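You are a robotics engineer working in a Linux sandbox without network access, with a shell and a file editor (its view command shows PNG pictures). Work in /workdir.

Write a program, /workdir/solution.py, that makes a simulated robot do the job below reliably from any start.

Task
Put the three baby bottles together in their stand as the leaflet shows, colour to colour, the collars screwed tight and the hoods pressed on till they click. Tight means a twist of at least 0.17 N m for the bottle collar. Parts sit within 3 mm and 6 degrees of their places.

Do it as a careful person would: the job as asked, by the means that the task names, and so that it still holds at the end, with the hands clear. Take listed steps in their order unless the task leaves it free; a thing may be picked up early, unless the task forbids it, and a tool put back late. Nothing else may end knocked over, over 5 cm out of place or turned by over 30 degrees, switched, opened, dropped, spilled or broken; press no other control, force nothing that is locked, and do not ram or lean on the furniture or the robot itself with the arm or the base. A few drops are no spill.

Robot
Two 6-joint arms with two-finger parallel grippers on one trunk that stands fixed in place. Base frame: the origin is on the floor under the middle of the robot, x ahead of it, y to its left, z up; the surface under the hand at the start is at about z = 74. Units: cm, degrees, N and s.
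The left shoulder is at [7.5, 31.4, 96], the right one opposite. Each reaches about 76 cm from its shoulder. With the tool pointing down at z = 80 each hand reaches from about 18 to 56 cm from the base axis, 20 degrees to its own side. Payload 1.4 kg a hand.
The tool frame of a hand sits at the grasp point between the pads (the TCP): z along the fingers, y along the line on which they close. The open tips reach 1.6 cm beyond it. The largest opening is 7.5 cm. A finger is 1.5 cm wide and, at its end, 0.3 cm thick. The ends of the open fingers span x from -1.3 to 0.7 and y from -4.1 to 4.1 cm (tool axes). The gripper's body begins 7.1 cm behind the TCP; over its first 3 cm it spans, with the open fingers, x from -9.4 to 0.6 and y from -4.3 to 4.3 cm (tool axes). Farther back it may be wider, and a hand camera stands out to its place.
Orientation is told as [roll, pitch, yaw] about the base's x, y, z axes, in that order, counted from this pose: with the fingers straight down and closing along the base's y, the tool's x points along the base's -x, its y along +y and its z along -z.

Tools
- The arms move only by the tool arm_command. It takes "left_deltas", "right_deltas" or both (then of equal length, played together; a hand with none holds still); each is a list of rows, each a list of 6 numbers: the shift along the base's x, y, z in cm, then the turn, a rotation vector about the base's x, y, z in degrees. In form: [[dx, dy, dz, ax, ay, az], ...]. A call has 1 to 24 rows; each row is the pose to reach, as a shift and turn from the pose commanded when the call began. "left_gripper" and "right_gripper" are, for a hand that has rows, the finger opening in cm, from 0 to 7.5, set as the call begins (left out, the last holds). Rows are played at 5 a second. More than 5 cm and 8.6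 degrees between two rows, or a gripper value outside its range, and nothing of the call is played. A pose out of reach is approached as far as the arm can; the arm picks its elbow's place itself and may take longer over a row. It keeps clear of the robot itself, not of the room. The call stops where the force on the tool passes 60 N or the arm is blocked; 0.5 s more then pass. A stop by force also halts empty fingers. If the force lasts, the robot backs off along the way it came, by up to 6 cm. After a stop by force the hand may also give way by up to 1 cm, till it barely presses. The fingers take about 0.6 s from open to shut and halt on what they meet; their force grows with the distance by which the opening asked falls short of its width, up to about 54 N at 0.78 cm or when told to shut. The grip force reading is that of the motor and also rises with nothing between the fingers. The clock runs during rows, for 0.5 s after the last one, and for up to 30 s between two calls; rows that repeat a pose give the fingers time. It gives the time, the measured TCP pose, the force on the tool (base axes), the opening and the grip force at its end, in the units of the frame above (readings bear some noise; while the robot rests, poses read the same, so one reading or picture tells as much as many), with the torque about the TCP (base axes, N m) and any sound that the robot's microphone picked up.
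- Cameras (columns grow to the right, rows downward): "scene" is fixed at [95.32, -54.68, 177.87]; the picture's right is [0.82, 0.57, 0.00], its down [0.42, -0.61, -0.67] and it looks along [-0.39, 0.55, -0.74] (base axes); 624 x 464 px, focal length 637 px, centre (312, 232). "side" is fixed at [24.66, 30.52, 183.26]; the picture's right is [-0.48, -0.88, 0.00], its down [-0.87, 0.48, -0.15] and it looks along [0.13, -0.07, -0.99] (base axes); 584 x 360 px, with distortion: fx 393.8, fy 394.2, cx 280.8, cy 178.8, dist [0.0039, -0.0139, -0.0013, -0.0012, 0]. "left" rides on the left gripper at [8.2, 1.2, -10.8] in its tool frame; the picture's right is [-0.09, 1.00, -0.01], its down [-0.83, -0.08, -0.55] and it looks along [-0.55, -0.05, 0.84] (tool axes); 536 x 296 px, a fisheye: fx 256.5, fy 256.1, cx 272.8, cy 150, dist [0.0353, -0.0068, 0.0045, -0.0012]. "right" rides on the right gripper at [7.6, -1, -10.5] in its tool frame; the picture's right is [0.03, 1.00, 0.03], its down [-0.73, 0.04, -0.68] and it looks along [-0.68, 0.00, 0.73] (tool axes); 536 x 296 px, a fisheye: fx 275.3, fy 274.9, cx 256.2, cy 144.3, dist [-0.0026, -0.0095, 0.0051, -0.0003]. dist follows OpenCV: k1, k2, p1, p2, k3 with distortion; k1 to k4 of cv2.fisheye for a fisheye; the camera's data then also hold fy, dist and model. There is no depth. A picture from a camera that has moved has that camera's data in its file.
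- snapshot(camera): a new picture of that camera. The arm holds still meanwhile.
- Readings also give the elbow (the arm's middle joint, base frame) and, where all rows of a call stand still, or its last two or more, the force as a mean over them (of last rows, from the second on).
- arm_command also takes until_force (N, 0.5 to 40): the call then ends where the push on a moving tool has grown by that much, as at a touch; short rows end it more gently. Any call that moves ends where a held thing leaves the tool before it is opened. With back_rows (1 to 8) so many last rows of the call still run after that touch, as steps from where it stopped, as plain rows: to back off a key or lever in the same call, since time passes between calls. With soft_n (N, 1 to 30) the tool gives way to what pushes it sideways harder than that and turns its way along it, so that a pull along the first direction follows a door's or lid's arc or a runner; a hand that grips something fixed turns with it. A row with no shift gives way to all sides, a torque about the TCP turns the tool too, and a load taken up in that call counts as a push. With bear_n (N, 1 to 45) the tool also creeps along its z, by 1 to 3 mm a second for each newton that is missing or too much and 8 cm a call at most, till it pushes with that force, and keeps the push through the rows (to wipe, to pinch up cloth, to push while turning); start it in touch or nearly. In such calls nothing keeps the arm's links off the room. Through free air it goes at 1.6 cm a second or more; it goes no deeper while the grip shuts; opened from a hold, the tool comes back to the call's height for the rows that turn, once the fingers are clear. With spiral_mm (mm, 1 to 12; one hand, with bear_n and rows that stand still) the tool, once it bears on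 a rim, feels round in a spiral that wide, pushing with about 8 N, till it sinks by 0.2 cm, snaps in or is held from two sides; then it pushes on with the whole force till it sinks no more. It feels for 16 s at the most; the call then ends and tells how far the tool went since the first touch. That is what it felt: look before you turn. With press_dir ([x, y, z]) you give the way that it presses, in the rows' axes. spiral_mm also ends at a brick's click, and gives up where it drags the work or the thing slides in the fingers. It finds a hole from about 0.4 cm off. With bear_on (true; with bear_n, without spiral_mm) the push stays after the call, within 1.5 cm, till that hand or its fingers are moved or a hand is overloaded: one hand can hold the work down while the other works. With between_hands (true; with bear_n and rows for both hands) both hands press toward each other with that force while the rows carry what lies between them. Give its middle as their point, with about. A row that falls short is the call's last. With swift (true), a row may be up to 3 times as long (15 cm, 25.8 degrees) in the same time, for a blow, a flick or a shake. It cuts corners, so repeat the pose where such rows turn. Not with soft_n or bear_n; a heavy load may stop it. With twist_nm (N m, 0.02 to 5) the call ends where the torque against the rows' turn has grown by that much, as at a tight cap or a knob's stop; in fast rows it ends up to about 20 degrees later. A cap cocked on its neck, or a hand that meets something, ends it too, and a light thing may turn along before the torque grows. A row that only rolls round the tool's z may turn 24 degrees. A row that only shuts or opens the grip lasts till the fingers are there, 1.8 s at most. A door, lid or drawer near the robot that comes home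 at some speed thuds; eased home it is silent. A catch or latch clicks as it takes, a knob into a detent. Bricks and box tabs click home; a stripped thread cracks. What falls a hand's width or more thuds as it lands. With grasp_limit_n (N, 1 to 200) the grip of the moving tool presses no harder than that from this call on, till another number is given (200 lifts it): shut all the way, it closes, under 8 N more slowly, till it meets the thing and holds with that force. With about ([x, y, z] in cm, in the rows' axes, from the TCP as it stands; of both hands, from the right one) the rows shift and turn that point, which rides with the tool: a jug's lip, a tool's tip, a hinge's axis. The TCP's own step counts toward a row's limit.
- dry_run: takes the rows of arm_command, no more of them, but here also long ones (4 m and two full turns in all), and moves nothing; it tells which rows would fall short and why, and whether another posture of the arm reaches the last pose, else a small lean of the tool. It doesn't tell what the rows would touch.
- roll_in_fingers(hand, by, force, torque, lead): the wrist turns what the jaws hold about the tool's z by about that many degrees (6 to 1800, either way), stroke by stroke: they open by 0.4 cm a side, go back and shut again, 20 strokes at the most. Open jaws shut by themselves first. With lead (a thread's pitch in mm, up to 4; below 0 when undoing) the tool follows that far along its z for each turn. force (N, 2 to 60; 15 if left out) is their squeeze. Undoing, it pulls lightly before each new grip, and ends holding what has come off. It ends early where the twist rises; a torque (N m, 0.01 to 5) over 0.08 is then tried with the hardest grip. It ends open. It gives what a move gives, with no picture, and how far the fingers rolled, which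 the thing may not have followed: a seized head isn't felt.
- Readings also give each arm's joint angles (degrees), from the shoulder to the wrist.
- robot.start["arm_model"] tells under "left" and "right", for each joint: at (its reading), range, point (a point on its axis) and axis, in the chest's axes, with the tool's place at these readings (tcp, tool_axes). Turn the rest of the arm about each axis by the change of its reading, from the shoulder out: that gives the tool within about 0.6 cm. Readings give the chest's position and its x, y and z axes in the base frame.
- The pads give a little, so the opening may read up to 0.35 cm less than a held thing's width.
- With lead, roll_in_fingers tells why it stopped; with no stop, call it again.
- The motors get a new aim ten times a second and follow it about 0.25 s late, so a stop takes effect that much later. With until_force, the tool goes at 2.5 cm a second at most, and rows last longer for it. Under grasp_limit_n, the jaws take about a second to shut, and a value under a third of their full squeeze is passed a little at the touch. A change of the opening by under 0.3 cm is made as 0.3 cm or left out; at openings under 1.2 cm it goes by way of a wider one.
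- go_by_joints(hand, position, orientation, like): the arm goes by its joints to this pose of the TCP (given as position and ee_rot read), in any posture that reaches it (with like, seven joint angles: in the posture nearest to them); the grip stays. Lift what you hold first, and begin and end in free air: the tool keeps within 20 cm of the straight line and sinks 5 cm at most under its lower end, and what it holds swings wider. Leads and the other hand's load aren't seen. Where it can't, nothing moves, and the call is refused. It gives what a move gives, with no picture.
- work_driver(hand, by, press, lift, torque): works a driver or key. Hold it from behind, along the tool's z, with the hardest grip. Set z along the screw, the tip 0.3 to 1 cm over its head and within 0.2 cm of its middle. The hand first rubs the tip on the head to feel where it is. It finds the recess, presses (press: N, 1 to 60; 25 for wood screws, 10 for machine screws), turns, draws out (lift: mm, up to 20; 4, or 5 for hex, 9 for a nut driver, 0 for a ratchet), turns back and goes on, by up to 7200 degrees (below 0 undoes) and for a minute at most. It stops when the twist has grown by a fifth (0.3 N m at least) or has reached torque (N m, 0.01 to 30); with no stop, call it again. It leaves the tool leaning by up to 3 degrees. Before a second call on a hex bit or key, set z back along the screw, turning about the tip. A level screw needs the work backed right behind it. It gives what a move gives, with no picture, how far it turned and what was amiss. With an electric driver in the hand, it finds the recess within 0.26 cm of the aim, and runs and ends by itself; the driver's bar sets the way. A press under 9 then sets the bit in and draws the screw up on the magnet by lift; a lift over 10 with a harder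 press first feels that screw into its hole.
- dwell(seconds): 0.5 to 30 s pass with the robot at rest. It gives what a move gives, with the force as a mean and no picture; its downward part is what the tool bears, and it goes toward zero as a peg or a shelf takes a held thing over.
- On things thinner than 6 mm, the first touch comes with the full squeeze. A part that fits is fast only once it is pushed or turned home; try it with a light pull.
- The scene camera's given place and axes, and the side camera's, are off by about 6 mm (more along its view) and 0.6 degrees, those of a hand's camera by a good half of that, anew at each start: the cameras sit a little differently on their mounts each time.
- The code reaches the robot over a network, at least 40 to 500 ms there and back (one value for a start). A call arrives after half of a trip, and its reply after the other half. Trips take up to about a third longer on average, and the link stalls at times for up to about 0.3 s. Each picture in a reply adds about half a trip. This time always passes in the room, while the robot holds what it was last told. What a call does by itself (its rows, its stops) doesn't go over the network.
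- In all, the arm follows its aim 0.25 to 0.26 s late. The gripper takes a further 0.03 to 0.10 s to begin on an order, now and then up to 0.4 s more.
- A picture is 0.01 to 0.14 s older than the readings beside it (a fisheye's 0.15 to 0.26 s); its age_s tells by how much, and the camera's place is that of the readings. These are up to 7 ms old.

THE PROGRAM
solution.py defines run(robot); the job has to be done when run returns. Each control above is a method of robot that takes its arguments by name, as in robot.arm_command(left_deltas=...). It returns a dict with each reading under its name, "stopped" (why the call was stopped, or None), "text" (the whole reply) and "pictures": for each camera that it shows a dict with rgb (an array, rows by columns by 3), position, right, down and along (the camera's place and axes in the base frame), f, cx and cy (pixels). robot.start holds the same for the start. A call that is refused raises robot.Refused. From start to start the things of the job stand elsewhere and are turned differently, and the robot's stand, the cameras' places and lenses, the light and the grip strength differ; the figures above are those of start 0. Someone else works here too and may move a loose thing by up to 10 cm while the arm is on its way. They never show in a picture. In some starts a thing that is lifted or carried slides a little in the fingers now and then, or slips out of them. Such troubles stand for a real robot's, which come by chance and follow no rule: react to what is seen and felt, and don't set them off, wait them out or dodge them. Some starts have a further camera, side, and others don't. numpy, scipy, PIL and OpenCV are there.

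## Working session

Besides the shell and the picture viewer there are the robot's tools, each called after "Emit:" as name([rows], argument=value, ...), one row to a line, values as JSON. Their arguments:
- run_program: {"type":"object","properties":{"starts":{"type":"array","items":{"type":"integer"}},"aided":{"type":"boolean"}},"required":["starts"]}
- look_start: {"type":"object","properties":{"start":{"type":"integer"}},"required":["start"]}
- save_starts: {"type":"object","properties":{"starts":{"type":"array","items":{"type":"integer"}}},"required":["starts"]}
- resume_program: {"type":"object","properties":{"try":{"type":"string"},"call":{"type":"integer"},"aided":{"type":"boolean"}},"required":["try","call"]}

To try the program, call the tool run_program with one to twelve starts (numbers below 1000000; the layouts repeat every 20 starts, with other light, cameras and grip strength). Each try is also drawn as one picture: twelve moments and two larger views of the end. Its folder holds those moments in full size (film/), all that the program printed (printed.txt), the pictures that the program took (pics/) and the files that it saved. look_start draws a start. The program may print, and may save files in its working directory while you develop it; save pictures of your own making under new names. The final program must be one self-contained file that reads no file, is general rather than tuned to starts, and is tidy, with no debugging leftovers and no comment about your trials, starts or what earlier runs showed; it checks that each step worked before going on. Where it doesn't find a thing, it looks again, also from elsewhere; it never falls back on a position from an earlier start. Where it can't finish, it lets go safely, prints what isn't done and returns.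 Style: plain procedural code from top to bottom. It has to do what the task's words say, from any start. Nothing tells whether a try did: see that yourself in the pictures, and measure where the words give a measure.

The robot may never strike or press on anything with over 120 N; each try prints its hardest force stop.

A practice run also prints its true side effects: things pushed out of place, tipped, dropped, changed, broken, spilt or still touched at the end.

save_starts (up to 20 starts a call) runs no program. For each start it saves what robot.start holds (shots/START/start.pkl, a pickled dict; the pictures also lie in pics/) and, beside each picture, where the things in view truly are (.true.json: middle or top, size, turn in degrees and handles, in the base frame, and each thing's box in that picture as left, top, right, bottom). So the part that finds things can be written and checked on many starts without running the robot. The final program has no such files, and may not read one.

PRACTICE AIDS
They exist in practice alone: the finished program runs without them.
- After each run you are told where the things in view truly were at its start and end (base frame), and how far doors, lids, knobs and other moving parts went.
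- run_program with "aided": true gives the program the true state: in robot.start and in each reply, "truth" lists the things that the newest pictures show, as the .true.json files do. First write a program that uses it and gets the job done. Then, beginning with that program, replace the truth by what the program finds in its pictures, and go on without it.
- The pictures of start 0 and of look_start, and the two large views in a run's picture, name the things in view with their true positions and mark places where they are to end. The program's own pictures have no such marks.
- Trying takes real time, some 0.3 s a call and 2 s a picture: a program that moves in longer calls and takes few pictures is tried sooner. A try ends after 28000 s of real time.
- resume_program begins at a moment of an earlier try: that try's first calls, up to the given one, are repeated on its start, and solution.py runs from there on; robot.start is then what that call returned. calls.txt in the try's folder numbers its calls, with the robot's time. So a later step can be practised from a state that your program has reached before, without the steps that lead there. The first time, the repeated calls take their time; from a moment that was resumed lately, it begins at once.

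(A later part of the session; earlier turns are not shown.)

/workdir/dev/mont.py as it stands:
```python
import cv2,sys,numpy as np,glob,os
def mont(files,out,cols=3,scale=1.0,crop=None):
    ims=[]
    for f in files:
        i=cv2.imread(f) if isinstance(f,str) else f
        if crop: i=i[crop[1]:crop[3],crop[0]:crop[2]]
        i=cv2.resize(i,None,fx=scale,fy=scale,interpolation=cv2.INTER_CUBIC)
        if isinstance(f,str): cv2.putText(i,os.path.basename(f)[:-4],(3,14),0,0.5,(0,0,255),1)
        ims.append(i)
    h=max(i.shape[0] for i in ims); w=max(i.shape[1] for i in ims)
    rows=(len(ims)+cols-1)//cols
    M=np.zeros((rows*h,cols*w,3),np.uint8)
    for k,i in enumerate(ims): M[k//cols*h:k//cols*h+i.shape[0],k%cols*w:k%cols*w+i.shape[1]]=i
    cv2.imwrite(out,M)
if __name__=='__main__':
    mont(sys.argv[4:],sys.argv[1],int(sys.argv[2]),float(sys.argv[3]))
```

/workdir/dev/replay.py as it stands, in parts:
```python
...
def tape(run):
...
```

```bash
cd /workdir && cat src/d_see.py
```

```text
# ================================================================ pictures

def project(shot, points):
    """Pixels of points given in a hand camera's frame."""
    radius = np.hypot(points[..., 0], points[..., 1]) + 1e-9
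    angle = np.arctan2(radius, points[..., 2])
    scale = angle * np.polyval(np.r_[shot["dist"][::-1], 1], angle ** 2) / radius
    return points[..., :2] * scale[..., None] * [shot["f"], shot["fy"]] + [shot["cx"], shot["cy"]]


def rays(shot, pixels):
    """Unit rays of pixels, in a hand camera's frame."""
    plane = (np.asarray(pixels, float) - [shot["cx"], shot["cy"]]) / [shot["f"], shot["fy"]]
    bent = np.linalg.norm(plane, axis=-1, keepdims=True) + 1e-9
    angle = bent
    for _ in range(5):
        angle = bent / np.polyval(np.r_[shot["dist"][::-1], 1], angle ** 2)
    return np.concatenate([plane / bent * np.sin(angle), np.cos(angle)], axis=-1)


def sample(image, pixels):
    flat = pixels.astype(np.float32).reshape(len(pixels), -1, 2)
    values = cv2.remap(image, flat[..., 0], flat[..., 1], cv2.INTER_LINEAR,
                       borderMode=cv2.BORDER_REPLICATE)
    return values.reshape(pixels.shape[:-1] + image.shape[2:])


def picture_pose(picture):
    u, _, v = np.linalg.svd(np.c_[picture["right"], picture["down"], picture["along"]])
    return np.array(picture["position"], float), u @ v


def take_shot(hand):
    """A picture of a hand's camera, with the arm's state when it was taken."""
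    arm = ARM[hand]
    shot = dict(LINK["robot"].snapshot(camera=hand)["pictures"][hand])
    place, axes = picture_pose(shot)
    tool = axes @ arm["mount"][1].T
    q = inverse(hand, place - tool @ arm["mount"][0], tool)
    q = arm["q"] if q is None else q
    shot.update(hand=hand, q=q, torques=weight_torques(hand, q), play=arm["play"].copy(),
                opening=jaw_width(hand))
    return develop(shot)


def develop(shot):
    """Add the colour and edge images that the fits work on."""
    lab = cv2.cvtColor(shot["rgb"].astype(np.float32) / 255, cv2.COLOR_RGB2Lab)
    smooth = cv2.GaussianBlur(lab * np.float32([0.8, 1, 1]), (0, 0), 0.7)
    gx = cv2.Scharr(smooth, cv2.CV_32F, 1, 0) / 32
    gy = cv2.Scharr(smooth, cv2.CV_32F, 0, 1) / 32
    xx, yy, xy = (gx * gx).sum(2), (gy * gy).sum(2), (gx * gy).sum(2)
    grain = cv2.GaussianBlur(np.dstack([xx - yy, 2 * xy]) / (xx + yy + 4)[..., None], (0, 0), 0.8)
    shot.update(lab=lab, smooth=smooth, grain=grain, free=free_view(shot))
    return shot


def camera_pose(shot, holder=None, cal=None):
    """The camera's place and axes: in the table frame, or in its own hand's if that is the holder."""
    arm = ARM[shot["hand"]]
    cal = arm["cal"] if cal is None else cal
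    place = arm["mount"][0] + cal[MOUNT][:3]
    axes = turn(cal[MOUNT][3:]) @ arm["mount"][1]
    if holder:
        return place, axes
    point, tool = true_hand(shot["hand"], cal, shot["q"], shot["torques"], shot["play"])
    return point + tool @ place, tool @ axes


def camera_jacobian(shot, holder):
    """Shift and turn of the camera per unit of each calibration value."""
    key = ("jacobian", holder)
    if key not in shot:
        cal = ARM[shot["hand"]]["cal"]
        place, axes = camera_pose(shot, holder)
        columns = []
        for change in np.eye(len(cal)) * 1e-4:
            new_place, new_axes = camera_pose(shot, holder, cal + change)
            spin = new_axes @ axes.T
            columns.append(np.r_[new_place - place, spin[2, 1], spin[0, 2], spin[1, 0]] / 1e-4)
        shot[key] = np.array(columns).T
    return shot[key]


def free_view(shot):
    """Where the picture is not taken up by the hand itself."""
    place, axes = camera_pose(shot, shot["hand"])
    taken = np.zeros(shot["rgb"].shape[:2], np.uint8)
    for corners in hand_hulls(shot["opening"]):
        share = np.linspace(0, 1, 9)[:, None, None, None]
        points = (corners[:, None] * share + corners[None] * (1 - share)).reshape(-1, 3)
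        pixels = np.round(project(shot, (points - place) @ axes)).astype(np.int32)
        cv2.fillConvexPoly(taken, cv2.convexHull(pixels), 1)
    taken = cv2.dilate(taken, np.ones((5, 5), np.uint8))
    taken[:4] = taken[-4:] = taken[:, :4] = taken[:, -4:] = 1
    return taken == 0


def in_view(shot, points):
    """Which points in the camera's frame are in the picture and not behind the hand."""
    pixels = np.clip(np.round(project(shot, points)), 0, np.array(shot["free"].shape[::-1]) - 1).astype(int)
    return shot["free"][pixels[..., 1], pixels[..., 0]] & (unit(points)[..., 2] > 0.52)


def hand_hulls(opening):
    """Corners of the fingers' sections and of the gripper's body, in the tool frame."""
    hulls = []
    for side, pair in itertools.product((-1, 1), zip(FINGER, FINGER[1:])):
        hulls.append(np.array([[x, side * (opening / 2 + y), z] for z, far, *faces in pair
                               for x in (FINGER_BACK, far) for y in faces]))
    wide = max(opening / 2 + FINGER[-1, 3], 4.3)
    return hulls + [np.array(list(itertools.product((-9.4, FINGER_BACK), (-wide, wide), (-11, -6.1))))]


# ================================================================ outlines of the parts

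def circle(radius, height, step):
    """Points of a level circle, their tangents and their outward directions."""
    count = max(12, int(2 * np.pi * radius / step))
    angles = (np.arange(count) + 0.5) * 2 * np.pi / count
    out = np.c_[np.cos(angles), np.sin(angles), np.zeros(count)]
    return out * radius + height * UP, np.cross(UP, out), out


def hidden_by(profile, points, eye, grow):
    """Which points a round part hides from the eye; all in that part's frame."""
    low, high = profile[:, 1].min(), profile[:, 1].max()
    reach = np.hypot(profile[:, 0].max(), (high - low) / 2)
    towards = eye - points
    distance = np.linalg.norm(towards, axis=1, keepdims=True)
    towards = towards / distance
    nearest = ((UP * (low + high) / 2 - points) * towards).sum(1, keepdims=True)
    along = np.clip(nearest + np.linspace(-reach, reach, int(reach * 12)), 0.05, distance)
    probes = points[:, None] + along[..., None] * towards[:, None]
    wall = np.interp(probes[..., 2], profile[1:-1, 1], profile[1:-1, 0])
    return ((probes[..., 2] > low - grow) & (probes[..., 2] < high + grow)
            & (np.hypot(probes[..., 0], probes[..., 1]) < wall + grow)).any(1)


def round_outline(kind, eye, step):
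    """Points, tangents and outward normals of the edges that the eye sees on a round part."""
    profile = PROFILE[kind]
    edges = np.diff(profile, axis=0)
    normals = unit(np.c_[edges[:, 1], -edges[:, 0]])
    away, side = np.hypot(eye[0], eye[1]) + 1e-9, np.arctan2(eye[1], eye[0])
    pieces = []
    for k, ((radius, height), edge, normal) in enumerate(zip(profile, edges, normals)):
        cosine = (radius * normal[0] - normal[1] * (eye[2] - height)) / (normal[0] * away + 1e-9)
        if abs(cosine) < 1:
            for angle in (side + np.arccos(cosine), side - np.arccos(cosine)):
                out = np.array([np.cos(angle), np.sin(angle), 0])
                start, run = radius * out + height * UP, edge[0] * out + edge[1] * UP
                count = int(np.linalg.norm(np.cross(run, unit(eye - start))) / step + 0.5)
                share = (np.arange(count)[:, None] + 0.5) / max(count, 1)
                pieces.append((start + share * run, np.tile(unit(run), (count, 1)),
                               np.tile(normal[0] * out + normal[1] * UP, (count, 1))))
        if k and edges[k - 1, 0] * edge[1] > edges[k - 1, 1] * edge[0]:
            points, tangents, out = circle(radius, height, step)
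            below, above = (n[0] * out + n[1] * UP for n in (normals[k - 1], normal))
            a, b = (((eye - points) * n).sum(1, keepdims=True) for n in (below, above))
            rim = (a * b < 0)[:, 0]
            pieces.append((points[rim], tangents[rim], unit(below * abs(b) + above * abs(a))[rim]))
    for radius, height, on_top in MARKINGS[kind]:
        points, tangents, out = circle(radius, height, step)
        shown = (unit(eye - points) * (UP if on_top else out)).sum(1) > 0.2
        pieces.append((points[shown], tangents[shown], out[shown]))
    points, tangents, out = (np.concatenate(column) for column in zip(*pieces))
    shown = ~hidden_by(profile, points, eye, -0.05)
    return points[shown], tangents[shown], out[shown]


def stand_outline(eye, step):
    """The rims of the stand's holes and its outline."""
    pieces = []
    for k in (-1, 0, 1):
        points, tangents, out = circle(HOLE_RADIUS, STAND_SIZE[2], step)
        pieces.append((points + [k * HOLE_PITCH, 0, 0], tangents, out))
    for axis, sign in itertools.product((0, 1), (-1, 1)):
        out, along = sign * np.eye(3)[axis], np.eye(3)[1 - axis]
        places = np.arange(0.4 - STAND_SIZE[1 - axis], STAND_SIZE[1 - axis] - 0.3, 1.5 * step)[:, None]
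        height = 0 if eye @ out > STAND_SIZE[axis] else STAND_SIZE[2]
        pieces.append((out * STAND_SIZE[axis] + places * along + height * UP,
                       np.tile(along, (len(places), 1)), np.tile(out, (len(places), 1))))
    return [np.concatenate(column) for column in zip(*pieces)]


def finger_outline(opening):
    """The outer edge, the tip and the inner edge of both open fingers, in the tool frame."""
    pieces = []
    for side in (-1, 1):
        outer = [[FINGER_BACK, side * (opening / 2 + y), z] for z, _, _, y in FINGER[:5]]
        inner = [[far, side * (opening / 2 + y), z] for z, far, y, _ in FINGER[:4]]
        tip = [FINGER_BACK, side * opening / 2, FINGER[0, 0]]
        for line, out in ((outer, side), ([tip] + inner, -side)):
            for start, end in zip(np.array(line), np.array(line[1:])):
                count = max(1, int(np.linalg.norm(end - start) / 0.15))
                share = (np.arange(count)[:, None] + 0.5) / count
                pieces.append((start + share * (end - start), np.tile(unit(end - start), (count, 1)),
                               np.tile([0.0, out, 0.0], (count, 1))))
    return [np.concatenate(column) for column in zip(*pieces)]


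def seen_from(shot, thing):
    """A thing's origin and axes in the camera's frame; the jaws may have squashed the axes."""
    place, axes = camera_pose(shot, thing["holder"])
    return axes.T @ (thing["at"] - place), axes.T @ np.diag([1, thing["squash"], 1]) @ thing["axes"]


def in_sight(shot, things):
    """The things that could show in this picture, each with its pose in the camera's frame."""
    return [(thing, *seen_from(shot, thing)) for thing in things
            if thing["shown"] and thing["holder"] in (None, shot["hand"])]


def behind_boxes(shot, points):
    """Which points, in the camera's frame, the stand or the rack hides."""
    place, axes = camera_pose(shot)
    hidden = np.zeros(len(points), bool)
    for origin, box_axes, low, high in BOXES.values():
        eye, towards = (place - origin) @ box_axes, points @ axes.T @ box_axes + 1e-9
        crossings = np.sort([(low + 0.5 - eye) / towards, (high - 0.5 - eye) / towards], axis=0)
        hidden |= np.maximum(crossings[0].max(1), 0) < np.minimum(crossings[1].min(1), 1)
    return hidden


def visible_edges(shot, thing, origin, axes, others):
    """A thing's unhidden edges in the camera's frame, and the share of its outline that they are."""
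    eye = -np.linalg.solve(axes, origin)
    step = 2.5 * np.linalg.norm(origin + 2 * axes[:, 2]) / shot["f"]
    points, tangents, out = (stand_outline(eye, step) if thing["kind"] == "stand"
                             else round_outline(thing["kind"], eye, step))
    hung = thing["kind"] == "vent" and not thing["holder"] and thing["at"][2] > 8
    shown = points[:, 2] >= (0 if hung else -np.inf)
    total = max(shown.sum(), 1)
    points, tangents, out = points @ axes.T + origin, tangents @ axes.T, out @ axes.T
    shown &= in_view(shot, points) & ~behind_boxes(shot, points)
    for other, other_origin, other_axes in others:
        if other is thing or other["kind"] == "stand" or not shown.any():
            continue
        profile = PROFILE[other["kind"]]
        middle = other_origin + other_axes[:, 2] * (profile[0, 1] + profile[-1, 1]) / 2
        near = shown & (np.linalg.norm(np.cross(unit(points), middle), axis=1) < np.ptp(profile[:, 1]) / 2 + 3)
        if near.any():
            into = np.linalg.inv(other_axes)
            shown[near] = ~hidden_by(profile, (points[near] - other_origin) @ into.T, -into @ other_origin, 0.1)
    return points[shown], tangents[shown], out[shown], shown.sum() / total


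# ================================================================ fitting outlines to pictures

def edge_pixels(shot, points, tangents, out):
    """Pixels of edge points, the edges' outward normals, and the pixels moved per cm."""
    pixels = project(shot, points)
    slopes = (project(shot, points[:, None] + np.eye(3) * 1e-3) - pixels[:, None]) / 1e-3
    normals = unit(np.einsum("nij,ni->nj", slopes, tangents)[:, ::-1] * [1, -1])
    across = np.einsum("nij,nj->ni", slopes, normals)
    sign = np.where((across * out).sum(1) < 0, -1, 1)[:, None]
    return pixels, normals * sign, across * sign


def best_shift(shot, pixels, normals, spread):
    """The shift of an outline, within its expected spread, that lays it best on the picture's edges."""
    reach = int(min(3 * np.sqrt(np.linalg.eigvalsh(spread)[1]) + 1, 36))
    stride = 1 + reach // 14
    grid = np.arange(-(reach // stride), reach // stride + 1) * stride
    shifts = np.stack(np.meshgrid(grid, grid), -1).reshape(-1, 2)
    some = slice(None, None, 1 + len(pixels) // 90)
    nx, ny = normals[some].T
    grain = sample(shot["grain"], pixels[some, None] + shifts)
    score = np.einsum("nsk,kn->s", grain, np.array([nx * nx - ny * ny, 2 * nx * ny])) / len(nx)
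    unlikely = np.einsum("si,ij,sj->s", shifts, np.linalg.inv(spread + np.eye(2)), shifts)
    return shifts[np.argmax(score - 0.012 * unlikely)]


def find_edges(shot, pixels, normals, reach):
    """Along each normal: the offset of the likeliest edge and its weight."""
    offsets = np.arange(-reach - 1, reach + 1.01, 0.5)
    values = sample(shot["smooth"], pixels[:, None] + offsets[:, None] * normals[:, None])
    slope = np.linalg.norm(values[:, 2:] - values[:, :-2], axis=2)
    before, middle, after, offsets = slope[:, :-2], slope[:, 1:-1], slope[:, 2:], offsets[2:-2]
    merit = np.where((middle >= before) & (middle > after), middle * np.exp(-0.5 * (offsets / reach) ** 2), 0)
    best = (np.arange(len(pixels)), merit.argmax(1))
    bend = np.minimum((before - 2 * middle + after)[best], -1e-6)
    strength = middle[best] * (merit[best] > 0)
    inner, outer = (values[best[0], np.clip(best[1] + 2 + side, 0, len(offsets) + 3), 0] for side in (-4, 4))
    bloom = 0.85 * (inner - outer) / (inner + outer + 8)  # the brighter side seems to reach farther
    return (offsets[best[1]] + np.clip(0.25 * (before - after)[best] / bend, -0.5, 0.5) - bloom,
            strength ** 2 / (strength ** 2 + 6))


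def fit_edges(shot, edges, origin, cov, softness=1e-4):
    """Fit edges to the picture, given the covariance of their shift and turn about origin.

    Blur may make the outline seem larger, and a soft thing may be stretched along the jaws' line; both are fitted too.
    Gives the shift and turn, the information on them, the stretch, and the share of the edges that matched.
    """
    points, tangents, out = edges
    prior = np.linalg.inv(block_diag(cov + np.eye(6) * 1e-9, BLUR ** 2, softness ** 2))
    arms, jaws = points - origin, ARM[shot["hand"]]["mount"][1][1]
    stretch = np.outer(arms @ jaws, jaws)
    centre = points.mean(0)
    slopes = (project(shot, centre + np.eye(3) * 1e-3) - project(shot, centre)).T / 1e-3
    lever = slopes @ np.c_[np.eye(3), np.cross(np.eye(3), centre - origin).T]
    trust = min(1.0, 30 / len(points)) / 0.35 ** 2
    change = np.zeros(8)
    pixels, normals, _ = edge_pixels(shot, points, tangents, out)
    spread = lever @ cov @ lever.T
    if np.trace(spread) > 0.7:
        shift = best_shift(shot, pixels, normals, spread)
        change[:6] = cov @ lever.T @ np.linalg.solve(spread + 0.1 * np.eye(2), shift)
    for reach in (3.0, 2.5, 2.0, 1.5) if np.trace(spread) > 0.7 else (2.0, 1.5):
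        spin = turn(change[3:6]).T
        turned = (arms + change[7] * stretch) @ spin
        pixels, normals, across = edge_pixels(shot, origin + change[:3] + turned, tangents @ spin, out @ spin)
        pixels += change[6] * normals
        miss, weight = find_edges(shot, pixels, normals, reach)
        rows = np.c_[across, np.cross(turned, across), np.ones(len(miss)), (across * stretch).sum(1)]
        step = np.zeros(8)
        for _ in range(3):
            robust = trust * weight / (1 + ((miss - rows @ step) / (0.35 * reach)) ** 2)
            information = rows.T @ (rows * robust[:, None])
            step = np.linalg.solve(information + prior, rows.T @ (robust * miss) - prior @ change)
        change = change + step
    nx, ny = normals.T
    grain = sample(shot["grain"], pixels)
    aligned = grain[:, 0] * (nx * nx - ny * ny) + grain[:, 1] * 2 * nx * ny
    matched = (np.abs(miss - rows @ step) < 0.9) & (aligned > 0.15)
    glare = ~matched & (sample(shot["lab"], pixels)[:, 0] > 94)
    information = information[:6, :6] - information[:6, 6:] @ np.linalg.solve((information + prior)[6:, 6:], information[6:, :6])
    return change[:6], information, change[7], matched.sum() / max((~glare).sum(), 0.6 * len(glare))


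# ================================================================ the estimate

def new_rows(count):
    size = len(BELIEF["cov"])
    BELIEF["cov"] = np.pad(BELIEF["cov"], (0, count))
    return np.arange(size, size + count)


def forget(rows, deviations):
    """Make these values independent of all else, and uncertain by so much."""
    cov = BELIEF["cov"]
    cov[rows] = 0
    cov[:, rows] = 0
    cov[rows, rows] = np.square(deviations)


def put_thing(thing, at, axes, deviations, holder=None):
    """Say where a thing is taken to be: on the table's frame, or riding in a hand's."""
    thing.update(at=np.array(at, float), axes=axes, holder=holder, shown=True, squash=1, softness=1e-4, usual=0)
    forget(thing["index"], deviations)


def loosen(things, pivot, deviations, axes=np.eye(3)):
    """Allow for these things having shifted along these axes, and turned about them at the pivot, as one."""
    rows = np.concatenate([thing["index"] for thing in things])
    motion = np.vstack([np.block([[axes, np.cross(axes.T, thing["at"] - pivot).T],
                                  [np.zeros((3, 3)), axes]]) for thing in things]) * deviations
    BELIEF["cov"][np.ix_(rows, rows)] += motion @ motion.T


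def with_riders(thing):
    """A part and, if it is a bottle, the parts that are on it."""
    return [thing] + (STACKS[thing["colour"]][1:] if thing["kind"] == "bottle" else [])


def put_whole(thing, at, axes, deviations, holder=None):
    """Say where a part is taken to be, with all that is on it."""
    for each in with_riders(thing):
        put_thing(each, at + axes[:, 2] * (SEAT[each["kind"]] - SEAT[thing["kind"]]), axes,
                  np.repeat([0.05, 0.003], 3) * (each is not thing), holder)
    loosen(with_riders(thing), at, deviations)


def sensitivity(shot, thing):
    """The rows of the estimate that a thing's look depends on, and how it moves with them."""
    place, axes = camera_pose(shot, thing["holder"])
    camera = camera_jacobian(shot, thing["holder"])
    moved = np.vstack([camera[:3] + np.cross(camera[3:].T, thing["at"] - place).T, camera[3:]])
    rows, slopes = ARM[shot["hand"]]["index"], -moved
    if "index" in thing:
        rows, slopes = np.r_[rows, thing["index"]], np.c_[slopes, np.eye(6)]
    return rows, np.kron(np.eye(2), axes.T) @ slopes


def absorb(rows, slopes, change, information):
    """Kalman update of arms and things with one fitted outline."""
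    cov = BELIEF["cov"]
    link = cov[:, rows] @ slopes.T
    spread = slopes @ link[rows] + np.eye(6) * 1e-9
    step = link @ np.linalg.solve(spread, change)
    cov -= link @ np.linalg.solve(np.eye(6) + information @ spread, information) @ link.T
    cov[:] = (cov + cov.T) / 2
    for arm in ARM.values():
        arm["cal"] += step[arm["index"]]
    for thing in THINGS:
        part = step[thing["index"]]
        thing["at"] = thing["at"] + part[:3]
        thing["axes"] = turn(part[3:]) @ thing["axes"]


def observe(shot, thing):
    """Fit one thing and learn from it. True if it is there, False if not, None if the picture doesn't tell."""
    origin, axes = seen_from(shot, thing)
    if unit(origin + 2 * axes[:, 2])[2] < 0.3:
        return None
    *edges, share = visible_edges(shot, thing, origin, axes, in_sight(shot, THINGS))
    if len(edges[0]) < 14 or share < (0.1 if thing["holder"] else 0.25):
        return None
    rows, slopes = sensitivity(shot, thing)
    cov = slopes @ BELIEF["cov"][np.ix_(rows, rows)] @ slopes.T
    change, information, stretch, match = fit_edges(shot, edges, origin, cov, thing["softness"])
    if match < 0.6 and not thing["holder"]:
        doubt = np.zeros(len(rows))
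        doubt[DRIFT], doubt[-6:-4] = (4 * CALIBRATION_SD[DRIFT]) ** 2, 0.1 ** 2
        wider = fit_edges(shot, edges, origin, cov + slopes * doubt @ slopes.T)
        if wider[-1] > max(0.7, match + 0.25):
            BELIEF["cov"][rows, rows] += doubt
            change, information, stretch, match = wider
    thing["match"] = match
    if match < (0.45 if thing["kind"] == "bottle" or thing["holder"] else 0.55):
        return False if share > 0.6 and match < 0.33 else None
    absorb(rows, slopes, change, information * (0.3 if thing["kind"] == "bottle" else 1))
    thing["squash"] *= 1 + stretch
    return True


def observe_fingers(shot):
    """Learn how the camera sits on the hand from where the open fingers show."""
    fingers = {"kind": "fingers", "at": np.zeros(3), "axes": np.eye(3), "holder": shot["hand"], "squash": 1}
    origin, axes = seen_from(shot, fingers)
    points, tangents, out = (column @ axes.T for column in finger_outline(shot["opening"]))
    rows, slopes = sensitivity(shot, fingers)
    cov = slopes @ BELIEF["cov"][np.ix_(rows, rows)] @ slopes.T
    fits = []
    for depth in (0, -1, 1, -2, 2):
        shift = unit(origin) * depth * np.sqrt(unit(origin) @ cov[:3, :3] @ unit(origin))
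        change, information, _, match = fit_edges(shot, (points + origin + shift, tangents, out), origin + shift, cov)
        fits.append((match, change + np.r_[shift, 0, 0, 0], information))
    match, change, information = max(fits, key=lambda fit: fit[0])
    if match > 0.7:
        absorb(rows, slopes, change, information)
        shot["free"] = free_view(shot)


def look(hand, shot=None):
    """Take a picture and bring the estimate up to date with it."""
    shot = shot or take_shot(hand)
    order = sorted(in_sight(shot, THINGS), key=lambda seen: (
        seen[0]["kind"] == "bottle", np.trace(BELIEF["cov"][np.ix_(seen[0]["index"], seen[0]["index"])]) > 0.1,
        seen[0]["kind"] != "stand", np.linalg.norm(seen[1])))
    for thing in THINGS:
        thing.update(seen=None, match=0)
    for thing, _, _ in order:
        thing["seen"] = observe(shot, thing)
        if thing["kind"] == "stand":
            BOXES["stand"] = (thing["at"], thing["axes"], STAND_SIZE * [-1, -1, 0], STAND_SIZE)
    return shot


def begin(robot):
    """Set up the arms' state from the first reading, and list the things in the order to search for them."""
    start = robot.start
    for state in (LINK, ARM, THINGS, BOXES, STACKS, DONE):
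        state.clear()
    LINK.update(robot=robot, clicked=False, surveys=0)
    STACKS.update({colour: [] for colour in COLOURS})
    BELIEF["cov"] = np.zeros((0, 0))
    for hand in HANDS:
        point = np.array(start[hand + "_position"], float)
        tool = Rotation.from_euler("xyz", start[hand + "_ee_rot"], degrees=True).as_matrix() @ TOOL_DOWN
        place, axes = picture_pose(start["pictures"][hand])
        q = inverse(hand, point, tool)
        ARM[hand] = {"q": q, "aim": q, "open": 7.5, "play": np.zeros(6), "cal": CALIBRATION.copy(),
                     "index": new_rows(len(CALIBRATION)),
                     "mount": (tool.T @ (place - point), tool.T @ axes)}
        forget(ARM[hand]["index"], CALIBRATION_SD)
    heights = [arm["index"][2] for arm in ARM.values()]
    BELIEF["cov"][np.ix_(heights, heights)] += 0.8 ** 2  # the table's height is shared by both arms
    for kind, colour in [*itertools.product(("collar", "hood", "teat", "bottle", "vent"), COLOURS), ("stand", "tan")]:
        THINGS.append({"kind": kind, "colour": "tan" if kind == "teat" else colour, "index": new_rows(6),
                       "at": np.zeros(3), "axes": np.eye(3), "holder": None, "shown": False, "astray": False,
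                       "grasp_yaws": [], "seat_yaws": [], "spots": []})
    take_reading(start)
```

```bash
cd /workdir && cat tmp/t2.py; cat dev/inject.py; cat dev/run_dev.py; cat dev/rec.sh; cat dev/mk.sh; cat dev/final.sh; ls runs | tail -20
```

```text
import sys,time; sys.path.insert(0,'/workdir/dev')
from replay import *
s=at(sys.argv[1],int(sys.argv[2])); ns=s.ns
shots=s.survey(); s.review(shots)
for th in s.lost_things():
    t=time.time(); s.locate_fallen(th,shots); print(time.time()-t)
print(''.join(l for l in open('log.txt') if ' look ' not in l))
# ---------------- dev: open the jaws in mid-carry to practise the recovery
import random
INJ=dict(rng=None,dropped=set(),skip=set(),fails={})
_follow2=follow
def follow(hand,path,opening=None):
    import sys as _s
    INJ['rng']=INJ['rng'] or random.Random(int(1e4*abs(LINK['robot'].start['left_force'][0]+LINK['robot'].start['left_position'][0]))+SEED)
    H=held_by(hand); key=None
    if H: key=('closed' if len(H)>1 else H[0]['kind'],int(H[0]['index'][0]))
    if key and _s._getframe(1).f_code.co_name=='travel' and key not in INJ['dropped'] and len(path)>6 and INJ['rng'].random()<PDROP.get(key[0],0):
        INJ['dropped'].add(key); rows=in_rows(hand,with_lead(hand,path),4.8); k=INJ['rng'].randint(2,len(rows)-2)
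        play_aims(hand,rows[:k]); log('NOTE INJECT',hand,key[0],tr(H[0]))
        try: play_aims(hand,rows[k:k+2],7.5)
        except Trouble: pass
        set_jaws(hand,0)
        raise Trouble('injected drop')
    _follow2(hand,path,opening)
_steps=steps_left
def steps_left(): return [s for s in _steps() if s[1] not in INJ['skip'] and s[0] not in SKIP]
_work2=work
def work():
    try: _work2()
    except Trouble as e:
        s=steps_left()[0]; INJ['fails'][s]=INJ['fails'].get(s,0)+(5 if 'cannot be found' in str(e) or 'out of reach' in str(e) else 1)
        if INJ['fails'][s]>=7: log('NOTE GIVE UP',s); INJ['skip'].add(s[1]); [t.update(gone=True) for t in lost_things()]
        raise
_lost=lost_things
def lost_things(): return [t for t in _lost() if not t.get('gone')]
_run,_work=run,work
def run(robot):
  g=globals(); g['print']=lambda *a:log('NOTE',*a)
  try:
    if 'STATE' in g:
        import base64,zlib; keep={k:g[k] for k in('take_shot','observe_fingers','work')}
        def first():
            g.update(keep)
            if g.get('FRESH'): return work()
            while steps_left(): fit_part(*steps_left()[0])
        g.update(begin=lambda r:restore(zlib.decompress(base64.b64decode(STATE)),robot),take_shot=lambda h:0,observe_fingers=lambda s:0,work=first); _run(robot)
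    else: _run(Tap(robot))
    log('DONE' if not steps_left() else 'NOTE unfinished','real %.0f'%(time.time()-DEV['t0']))
  except Exception: log(traceback.format_exc()[-900:])
  finally: save(); del g['print']
#!/bin/bash
# rec.sh RUN [width]: what followed each drop
for d in $(ls -dv /workdir/runs/$(printf %03d $1)_start${3:-*}); do echo "== ${d##*/}"; python3 - $d/log.txt <<'Q' | cut -c1-${2:-130}
import sys,re
on=0; fal=0; last=''
for l in open(sys.argv[1]):
    l=re.sub(r' +',' ',l.strip()).replace('; the commanded pose is now the measured one','').replace('truetilt','tt').replace('[ ','['); l=re.sub(r'(\.\d)\d',r'\1',l) if ' pick ' not in l else l; l=re.sub(r'^\[(\d+) \d+\]',r'\1',l)
    if 'INJECT' in l or 'left the tool' in l: on=1
    if 'locate_fallen' in l: fal=1; best=[]; continue
    if fal and ' lead ' in l: best.append(float(l.split('score ')[1].split()[0]))
    if fal and '->' in l:
        fal=0
        if 'NOT FOUND' not in l or 'NOT FOUND' not in last: print(l,sorted(best)[::-1][:3])
        last=l
    elif 'INJECT' in l: print('*',l.split(' tilt')[0].replace('NOTE INJECT ','')); last=''
    elif any(k in l for k in('GIVE UP','Error','STUCK',' DONE','crack')) or ('Trying again' in l and 'injected' not in l and 'slipped out' not in l): print(l.replace('NOTE Trying again:','!'))
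    elif on and (' pick ' in l or 'free_spot' in l or 'SLID' in l): print(l)
    elif on and 'check_seated' in l: on=0; print(l)
Q
done
#!/bin/bash
cd /workdir; cat src/[a-y]_*.py dev/hooks.py "$@" > solution.py; python3 -c "import ast;ast.parse(open('solution.py').read())"
#!/bin/bash
cd /workdir; python3 - <<'P'
import glob,ast
s='\n\n\n'.join(open(f).read().strip('\n') for f in sorted(glob.glob('src/[a-y]_*.py')))+'\n'
ast.parse(s); open('solution.py','w').write(s); print(len(s.split('\n')),'lines; longest',max(map(len,s.split('\n'))))
P
037_start102
037_start103
037_start104
037_start105
037_start106
037_start107
037_start108
037_start109
037_start110
037_start111
038_start0
038_start1
038_start2
038_start3
039_start10
039_start4
039_start5
039_start6
039_start7
039_start9
```

```bash
cd /workdir && cat dev/replay.py; cat dev/hooks.py | head -150; ls runs/039_start4; tail -5 runs/039_start4/log.txt | cut -c1-200; tail -40 solution.py | head -30
```

```text
"""state_at(run,n): replay the run's own solution.py up to (not including) call n; load(blob) gives a namespace of the present sources with that state."""
import sys,os,pickle,glob,cv2,numpy as np,base64,zlib
sys.path.insert(0,'/workdir/dev')
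from mont import mont
W='/workdir/'
def rundir(run): return glob.glob(W+'runs/'+run)[0] if 'start' in run else glob.glob(W+'runs/%03d_start%s'%(int(run.split('/')[0]),run.split('/')[1] if '/' in run else '*'))[0]
_T={}
def tape(run):
    d=rundir(run)
    if d not in _T:
        T=pickle.load(open(d+'/tape.pkl','rb')); F=sorted(glob.glob(d+'/pics/*.png'),key=lambda f:int(os.path.basename(f).split('_')[0]))
        for name,k,r,n in T:
            for c,p in ((r or {}).get('pictures') or {}).items():
                f=next((f for f in F if f.endswith('_%s.png'%c)),None)
                if f: F.remove(f); p['file']=f
        _T[d]=T
    return _T[d]
def full(r):
    r=dict(r); r['pictures']={c:dict(p,rgb=np.ascontiguousarray(cv2.imread(p['file'])[...,::-1])) for c,p in r['pictures'].items()}; return r
class Stop(BaseException): pass
class Robot:
    class Refused(Exception): pass
    def __init__(s,T,stop,i=0): s.T=T; s.i=i; s.stop=stop; s.start={**[t[2] for t in T[:i+1] if t[2] and 't' in t[2]][-1],**full(T[i][2])}
    def __getattr__(s,name):
        def f(**k):
            if s.i+1>=len(s.T) or s.T[s.i+1][3]>=s.stop: raise Stop()
            s.i+=1; nm,kk,r,n=s.T[s.i]
            if nm!=name: print('DIVERGED at',n,nm,name); raise Stop()
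            if r is None: raise s.Refused('refused')
            return full(r)
        return f
def space(src):
    ns={'__name__':'sol'}; os.makedirs(W+'tmp/rp',exist_ok=True); os.chdir(W+'tmp/rp')
    open('log.txt','w').close()
    open(W+'tmp/rp/sol.py','w').write(src); exec(compile(src,W+'tmp/rp/sol.py','exec'),ns); ns['save']=lambda:None; return ns
def state_at(run,n):
    d=rundir(run); T=tape(run); ns=space(open(d+'/solution.py').read()); i=0
    cks=[c for c in sorted(int(os.path.basename(f)[:-4]) for f in glob.glob(d+'/ck/*.pkl')) if c<n]
    if cks: ns['STATE']=base64.b64encode(zlib.compress(open(d+'/ck/%d.pkl'%cks[-1],'rb').read())); i=max(j for j,t in enumerate(T) if t[3]==cks[-1] and t[2])
    ck=ns['checkpoint']; ns['checkpoint']=lambda:None; ns['overlay']=lambda *a,**k:None
    try: ns['run'](Robot(T,n,i))
    except Stop: pass
    ck(); return open('ck/%d.pkl'%ns['DEV']['n'],'rb').read()
def source(): return ''.join(open(f).read() for f in sorted(glob.glob(W+'src/[a-y]_*.py'))+[W+'dev/hooks.py'])
def at(run,n,stop=10**9):
    """present sources, with the state just before call n; the robot replays from there"""
    blob=state_at(run,n); T=tape(run); ns=space(source()); i=max(j for j,t in enumerate(T) if t[3]==n-1 and t[2]); ns['restore'](blob,Robot(T,stop,i)); ns['DEV']['overlay']=False; ns['DEV']['replay']=True
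    return type('NS',(),{'__getattr__':lambda s,k:ns[k],'ns':ns})()
if __name__=='__main__':
    # replay.py RUN N -> tmp/state.py for resume_program(call=N)
    open(W+'tmp/state.py','w').write('STATE=%r\n'%base64.b64encode(zlib.compress(state_at(sys.argv[1],int(sys.argv[2])+1))))
# ---------------- dev hooks
import pickle, time, os, traceback, copy, builtins
np.set_printoptions(precision=2,suppress=True,linewidth=200)
KIND={'bottle collar':'collar','bottle hood':'hood','latex teat':'teat','vent tube':'vent','vented baby bottle':'bottle','bottle stand':'stand'}
MID={'collar':1.05,'hood':2.42,'teat':1.9,'vent':-3.6,'bottle':6.1,'stand':1.7}
DEV=dict(n=0,tape=[],depth=0,truth=None,t0=time.time())
def log(*a):
    with open('log.txt','a') as f: builtins.print('[%d %.0f]'%(DEV['n'],LINK['now']['t'] if 'now' in LINK else 0)+' '*DEV['depth'],*a,file=f)
def extra(S):
    return [l for l in S['text'].split('\n') if not any(l.startswith(k) for k in ('t:','left_','right_','chest','left joints','right joints'))]
def slim(r):
    r=dict(r); r['pictures']={c:{k:v for k,v in p.items() if k!='rgb'} for c,p in (r.get('pictures') or {}).items()}; return r
class Tap:
    def __init__(s,r): s._r=r; s.start=r.start; s.Refused=r.Refused; DEV['truth']=r.start.get('truth') or DEV['truth']; DEV.setdefault('z0',([t['foot_top_z'][0] for t in r.start.get('truth') or [] if t['name']=='bottle stand']+[74])[0]); DEV['tape'].append(('start',{},slim(r.start),DEV['n']))
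    def __getattr__(s,name):
        def f(**k):
            try: r=getattr(s._r,name)(**k)
            except s.Refused as e: log('   !! REFUSED',name,e); DEV['tape'].append((name,k,None,DEV['n'])); raise
            DEV['n']+=1
            DEV['tape'].append((name,k,slim(r),DEV['n']))
            if r.get('truth'): DEV['truth']=r['truth']
            if name!='snapshot' and (r.get('stopped') or extra(r)): log('   !!',name,extra(r))
            return r
        return f
def save(): pickle.dump(DEV['tape'],open('tape.pkl','wb'))
def checkpoint():
    os.makedirs('ck',exist_ok=True); DEV['done']=set(DONE); pickle.dump((ARM,THINGS,BELIEF,BOXES,STACKS,{k:slim(v) if k=='now' else v for k,v in LINK.items() if k!='robot'},{k:v for k,v in DEV.items() if k not in('tape','t0')}),open('ck/%d.pkl'%DEV['n'],'wb'))
def restore(blob,robot):
    A,Th,B,X,S,L,D=pickle.loads(blob); ARM.update(A); THINGS.extend(Th); BELIEF.update(B); BOXES.update(X); STACKS.update(S); LINK.update(L); DEV.update(D); DEV['depth']=0; DONE.update(D.get('done',()))
    for t in THINGS:
        if 'squash' not in t: s=t.get('gripped') and t['kind'] in SOFT; t.update(squash=.87 if s else 1,softness=.05 if s else 1e-4)
    for t in THINGS: t.setdefault('grasp_yaws',[]); t.setdefault('seat_yaws',[]); t.setdefault('spots',[]); t.setdefault('width',0); t.setdefault('astray',not t['shown'])
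    LINK.setdefault('surveys',1); LINK.setdefault('clicked',False); LINK['robot']=Tap(robot); LINK['now']=robot.start if 't' in robot.start else LINK['now']
def tv(th):
    L=[t for t in DEV['truth'] or [] if KIND.get(t['name'])==th['kind']]
    if not L: return None
    a,A=world_pose(th); m=a+A[:,2]*MID[th['kind']]+DEV['z0']*UP; t=min(L,key=lambda t:np.linalg.norm(np.array(t['centre'])-m)); return t,m-t['centre']
def short(th): return th['colour'][0]+th['kind'][:3]
def tr(th):
    a,A=world_pose(th); x=tv(th); s='%s at %s tilt %.1f'%(short(th),a,np.degrees(np.arccos(min(1,A[2,2]))))
    if x: s+=' err %s truetilt %d'%(x[1],x[0]['tilt'])
    if th['holder']: s+=' inhand %s %.1f'%(th['at'],np.degrees(grip_pitch(th)))
    return s
def state(h):
    p,R=hand_pose(h); n=LINK['now']
    return '%s tcp %s F %s M %s w %.2f g %.1f'%(h,p,n[h+'_force'],n[h+'_moment'],n[h+'_gripper_width'],n[h+'_grip_force'])
def overlay(shot,tag='',sc=2,write=True):
    im=cv2.resize(shot['rgb'][...,::-1],None,fx=sc,fy=sc,interpolation=cv2.INTER_CUBIC); S=in_sight(shot,THINGS)
    for th,o,a in S:
        if unit(o+2*a[:,2])[2]<.3: continue
        for u in project(shot,visible_edges(shot,th,o,a,S)[0]): cv2.circle(im,tuple(np.round((u+.5)*sc-.5).astype(int)),1,{True:(0,0,255),False:(255,0,255),None:(255,255,0)}[th.get('seen')],-1)
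    if write:
        os.makedirs('ov',exist_ok=True); cv2.imwrite('ov/%04d_%s%s.jpg'%(DEV['n'],shot['hand'],tag),im,[cv2.IMWRITE_JPEG_QUALITY,90])
    return im
def fmt(x):
    if isinstance(x,dict): return short(x) if 'colour' in x else '{}'
    if isinstance(x,float): return '%.2f'%x
    if isinstance(x,np.ndarray): return str(x) if x.ndim==1 else 'R'
    if isinstance(x,list) and len(x)>6: return '[..]'
    if isinstance(x,(tuple,list)): return '('+' '.join(map(fmt,x))+')'
    return str(x)
def trace(nm,after=None,ck=False):
    if nm not in globals(): return
    fn=globals()[nm]
    def f(*a,**k):
        if ck and not DEV.get('replay'): checkpoint(); save()
        log(nm,*map(fmt,a),'real %.0f cpu %.0f'%(time.time()-DEV['t0'],time.process_time()) if ck else ''); DEV['depth']+=1
        try:
            r=fn(*a,**k)
            if after: log('->',after(r,*a))
            return r
        except Trouble as e:
            if not getattr(e,'logged',0): e.logged=1; log('TROUBLE',e,*[tr(x) for x in a if isinstance(x,dict) and 'index' in x])
            raise
        finally: DEV['depth']-=1
    globals()[nm]=f
_look=look
def look(hand,shot=None):
    s=_look(hand,shot)
    if DEV.get('overlay'): overlay(s)
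    if any(t['shown'] for t in THINGS): log('look',hand[0],' '.join('%s:%s%.0f'%(short(t),{True:'',False:'X',None:'?'}[t['seen']],100*t['match']) for t in THINGS if t['seen'] is not None or t['match']),*['| '+tr(t) for t in held_by(hand)[:1]])
    return s
trace('fit_part',ck=True)
for nm in ('pick','put_down'): trace(nm,lambda r,h,t,*a:tr(t))
trace('take_hold',lambda r,h,t,*a:tr(t)+' '+state(h))
for nm in ('lower','screw_down','tighten','press_home'): trace(nm,lambda r,t,c,*a:tr(t)+' seat %s '%seat(c,t['kind'])+state('left')+' || '+' '.join('%s%s'%(short(x),tv(x)[1]) for x in STACKS[c] if tv(x)))
trace('went_down',lambda r,t,c:('' if r else 'STUCK ')+tr(t)+' over %.2f off %s'%(over_seat(t),(world_pose(t)[0]-seat(c,t['kind']))[:2]))
trace('check_seated',lambda r,t,c,*a:tr(t))
trace('twist',lambda r,*a:str(r)+state('left')+state('right'))
trace('meeting_place',lambda r,*a:fmt(r))
trace('survey')
trace('locate_fallen',lambda r,t,*a:tr(t) if t['shown'] else 'NOT FOUND')
_bp=best_pose
def best_pose(shots,thing,middle,tilt):
    r=_bp(shots,thing,middle,tilt); log('lead',middle,'tilt %.0f'%np.degrees(tilt),'score %.2f'%r[0],r[1],r[2][:,2]); return r
_pa=patches
def patches(*a):
    r=_pa(*a); log('patches %.1f'%a[2],*['%.2f@%.0f,%.0f'%p for p in sorted(r)[::-1][:6]]); return r
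_fs=free_spot
def free_spot(hand,thing,stance,tilt):
    r=_fs(hand,thing,stance,tilt)
    if r: log('free_spot',hand,short(thing),'grip %.0f stance %.0f tilt %.0f'%tuple(np.degrees([grip_pitch(thing),stance,tilt])),r[0],'yaw %.0f'%np.degrees(r[1]))
    return r
trace('find_lost',lambda r,*a:' '.join('%s:%s'%(short(t),'%.1f'%np.linalg.norm(tv(t)[1]) if t['shown'] and tv(t) else '-' if t['shown'] else 'LOST') for t in THINGS))
_fih=find_in_hand
def find_in_hand(shot,thing):
    a,p,m=thing['at'].copy(),grip_pitch(thing),thing['match']; r=_fih(shot,thing)
    log('SLID' if not r or np.abs(thing['at']-a).max()>.12 or abs(grip_pitch(thing)-p)>.03 else 'refit',r,'%.2f->%.2f'%(m,thing['match']),thing['at']-a,'%.1f'%np.degrees(grip_pitch(thing)-p),tr(thing)); return r
_settle=settle
def settle(hand,point,axes,within,lever=PAD,movable=1):
    def e(): p,R=hand_pose(hand); return p+R@lever-point-axes@lever
    e0,n=e(),DEV['n']; _settle(hand,point,axes,within,lever,movable)
    if DEV['n']>n: log('settle',within,DEV['n']-n,e0,e())
_follow=follow
def follow(hand,path,opening=None):
    import sys as _s
    if _s._getframe(1).f_code.co_name=='travel' and _s._getframe(1).f_locals['spare']<-.3: log('NOTE tight way %s %.2f'%(hand,_s._getframe(1).f_locals['spare']),_s._getframe(2).f_code.co_name)
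    _follow(hand,path,opening)
calls.txt
film
film.png
log.txt
pics
printed.txt
solution.py
tape.pkl
[327 507]  -> pven at [46.   60.29 19.17] tilt 1.1 err [ 0.46  0.43 -0.03] truetilt 1 inhand [ 0.52 -0.    2.27] 24.3
[329 509]    !! arm_command ['heard: thud']
[329 510] x injected drop
[334 516] SCAT vent 4.8 46.0 60.3 20.9 to none
[334 516] survey 
INJ={}
_follow2=follow
def follow(hand,path,opening=None):
    import sys as _s
    H=held_by(hand)
    if H and _s._getframe(1).f_code.co_name=='travel':
        n=2 if INJ['speed']>3 else 4
        rows=in_rows(hand,with_lead(hand,path),INJ['speed']); k=INJ['rng'].randint(min(1,len(rows)),max(1,len(rows)-n))
        play_aims(hand,rows[:k]); INJ['from']=world_pose(H[0])[0]
        try: play_aims(hand,rows[k:k+4] or rows[-1:],7.5)
        except Trouble: pass
        raise Trouble('injected drop')
    _follow2(hand,path,opening)
def run(robot):
  globals()['print']=lambda *a:log('NOTE',*a)
  try:
    INJ['rng']=random.Random(int(1e4*abs(robot.start['left_force'][0]+robot.start['left_position'][0]))); robot=Tap(robot)
    begin(robot)
    for hand in HANDS: observe_fingers(take_shot(hand))
    find_all(); i=INJ['rng'].randint(0,1)
    def truth(): return robot.snapshot(camera='scene')['truth']
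    for kind in ('hood','collar','teat','bottle','vent'):
        for c,th in zip(COLOURS,[t for t in THINGS if t['kind']==kind]):
            i+=1; INJ.update(speed=(4.8,1.8)[i%2]); INJ.pop('from',0); T0=truth()
            try: fetch(th,c); arrive(th,c) if kind=='bottle' else (th['seat_yaws'].append(bearing('left',seat(c,kind))),travel('left',*seat_pose(th,c,WAY_DOWN[kind][0])))
            except Trouble as e: log('x',e)
            try:
                lose(th)
                for h in HANDS: set_jaws(h,7.5); free_hand(h); park(h)
            except Trouble as e: log('x',e)
```

```bash
cd /workdir && export OMP_NUM_THREADS=1 && tail -12 solution.py; cat > tmp/t5.py <<'E'
import sys,time; sys.path.insert(0,'/workdir/dev')
from replay import *
T=tape('39/4')
tr=[r['truth'] for n,k,r,i in T if r and r.get('truth')]
print(len(T),T[-1][0],T[-1][1],T[-1][3])
for t in tr[-1][:30]: print(t)
E
python3 tmp/t5.py | cut -c1-330
```

```text
                for h in HANDS: set_jaws(h,7.5); free_hand(h); park(h)
            except Trouble as e: log('x',e)
            if 'from' not in INJ: continue
            robot.dwell(seconds=5); T=truth()
            N=[t for t in T if KIND.get(t['name'])==kind and not any(u['name']==t['name'] and np.linalg.norm(np.subtract(u['centre'],t['centre']))<.15 for u in T0)]
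            log('SCAT',kind,INJ['speed'],*np.round(INJ['from'],1),'to',*(np.round(np.r_[N[0]['centre']-DEV['z0']*UP,N[0]['tilt']],1) if N else ['none']))
            for t in N[:1]:
                m=t['centre']-DEV['z0']*UP; r=6 if kind=='bottle' and t['tilt']>30 else 2.3
                if m[2]>0: BOXES['x%d'%i]=(m,np.eye(3),-np.array([r,r,m[2]]),np.array([r,r,m[2]]))
    survey()
  except Exception: log(traceback.format_exc()[-900:])
  finally: save()
374 snapshot {'camera': 'right'} 373
{'name': 'bottle stand', 'centre': [45.9, 29.1, 76.1], 'size': [27.0, 9.0, 3.4], 'yaw': -100.0, 'tilt': 0, 'foot_top_z': [74.4, 77.8]}
{'name': 'vented baby bottle', 'centre': [38.6, 38.6, 77.0], 'size': [5.1, 5.1, 12.2], 'yaw': 150.0, 'tilt': 90, 'foot_top_z': [73.4, 80.5]}
{'name': 'vent tube', 'centre': [54.0, 50.0, 80.9], 'size': [3.6, 3.6, 9.9], 'yaw': 22.0, 'tilt': 0, 'foot_top_z': [75.9, 85.8]}
{'name': 'latex teat', 'centre': [31.4, 14.1, 75.5], 'size': [3.6, 3.6, 3.8], 'yaw': 3.0, 'tilt': 111, 'foot_top_z': [72.8, 78.2]}
{'name': 'vented baby bottle', 'centre': [-69.6, 50.8, 6.5], 'size': [5.1, 5.1, 12.2], 'yaw': 42.0, 'tilt': 0, 'foot_top_z': [0.4, 12.6]}
{'name': 'vent tube', 'centre': [54.2, 42.1, 75.6], 'size': [3.6, 3.6, 9.9], 'yaw': 41.0, 'tilt': 81, 'foot_top_z': [72.7, 78.5]}
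{'name': 'latex teat', 'centre': [30.2, 19.4, 75.5], 'size': [3.6, 3.6, 3.8], 'yaw': 19.0, 'tilt': 111, 'foot_top_z': [72.5, 78.5]}
{'name': 'vented baby bottle', 'centre': [47.2, 28.0, 80.3], 'size': [5.1, 5.1, 12.2], 'yaw': -152.0, 'tilt': 91, 'foot_top_z': [76.6, 84.0]}
{'name': 'vent tube', 'centre': [45.6, 59.9, 80.9], 'size': [3.6, 3.6, 9.9], 'yaw': 137.0, 'tilt': 0, 'foot_top_z': [75.9, 85.8]}
{'name': 'latex teat', 'centre': [39.6, 5.1, 76.3], 'size': [3.6, 3.6, 3.8], 'yaw': -37.0, 'tilt': 0, 'foot_top_z': [74.4, 78.2]}
{'name': 'bottle collar', 'centre': [41.8, -17.2, 75.5], 'size': [4.6, 4.6, 2.1], 'yaw': -103.0, 'tilt': 0, 'foot_top_z': [74.4, 76.5]}
{'name': 'bottle hood', 'centre': [34.8, 6.9, 76.8], 'size': [4.6, 4.6, 4.8], 'yaw': -51.0, 'tilt': 0, 'foot_top_z': [74.4, 79.3]}
{'name': 'bottle collar', 'centre': [55.4, 16.3, 75.5], 'size': [4.6, 4.6, 2.1], 'yaw': -80.0, 'tilt': 180, 'foot_top_z': [74.4, 76.5]}
{'name': 'bottle hood', 'centre': [45.9, 10.0, 76.8], 'size': [4.6, 4.6, 4.8], 'yaw': 45.0, 'tilt': 103, 'foot_top_z': [73.0, 80.5]}
{'name': 'bottle collar', 'centre': [37.5, -0.7, 75.5], 'size': [4.6, 4.6, 2.1], 'yaw': -99.0, 'tilt': 0, 'foot_top_z': [74.4, 76.5]}
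{'name': 'bottle hood', 'centre': [51.4, -3.2, 76.8], 'size': [4.6, 4.6, 4.8], 'yaw': -87.0, 'tilt': 0, 'foot_top_z': [74.4, 79.3]}
```

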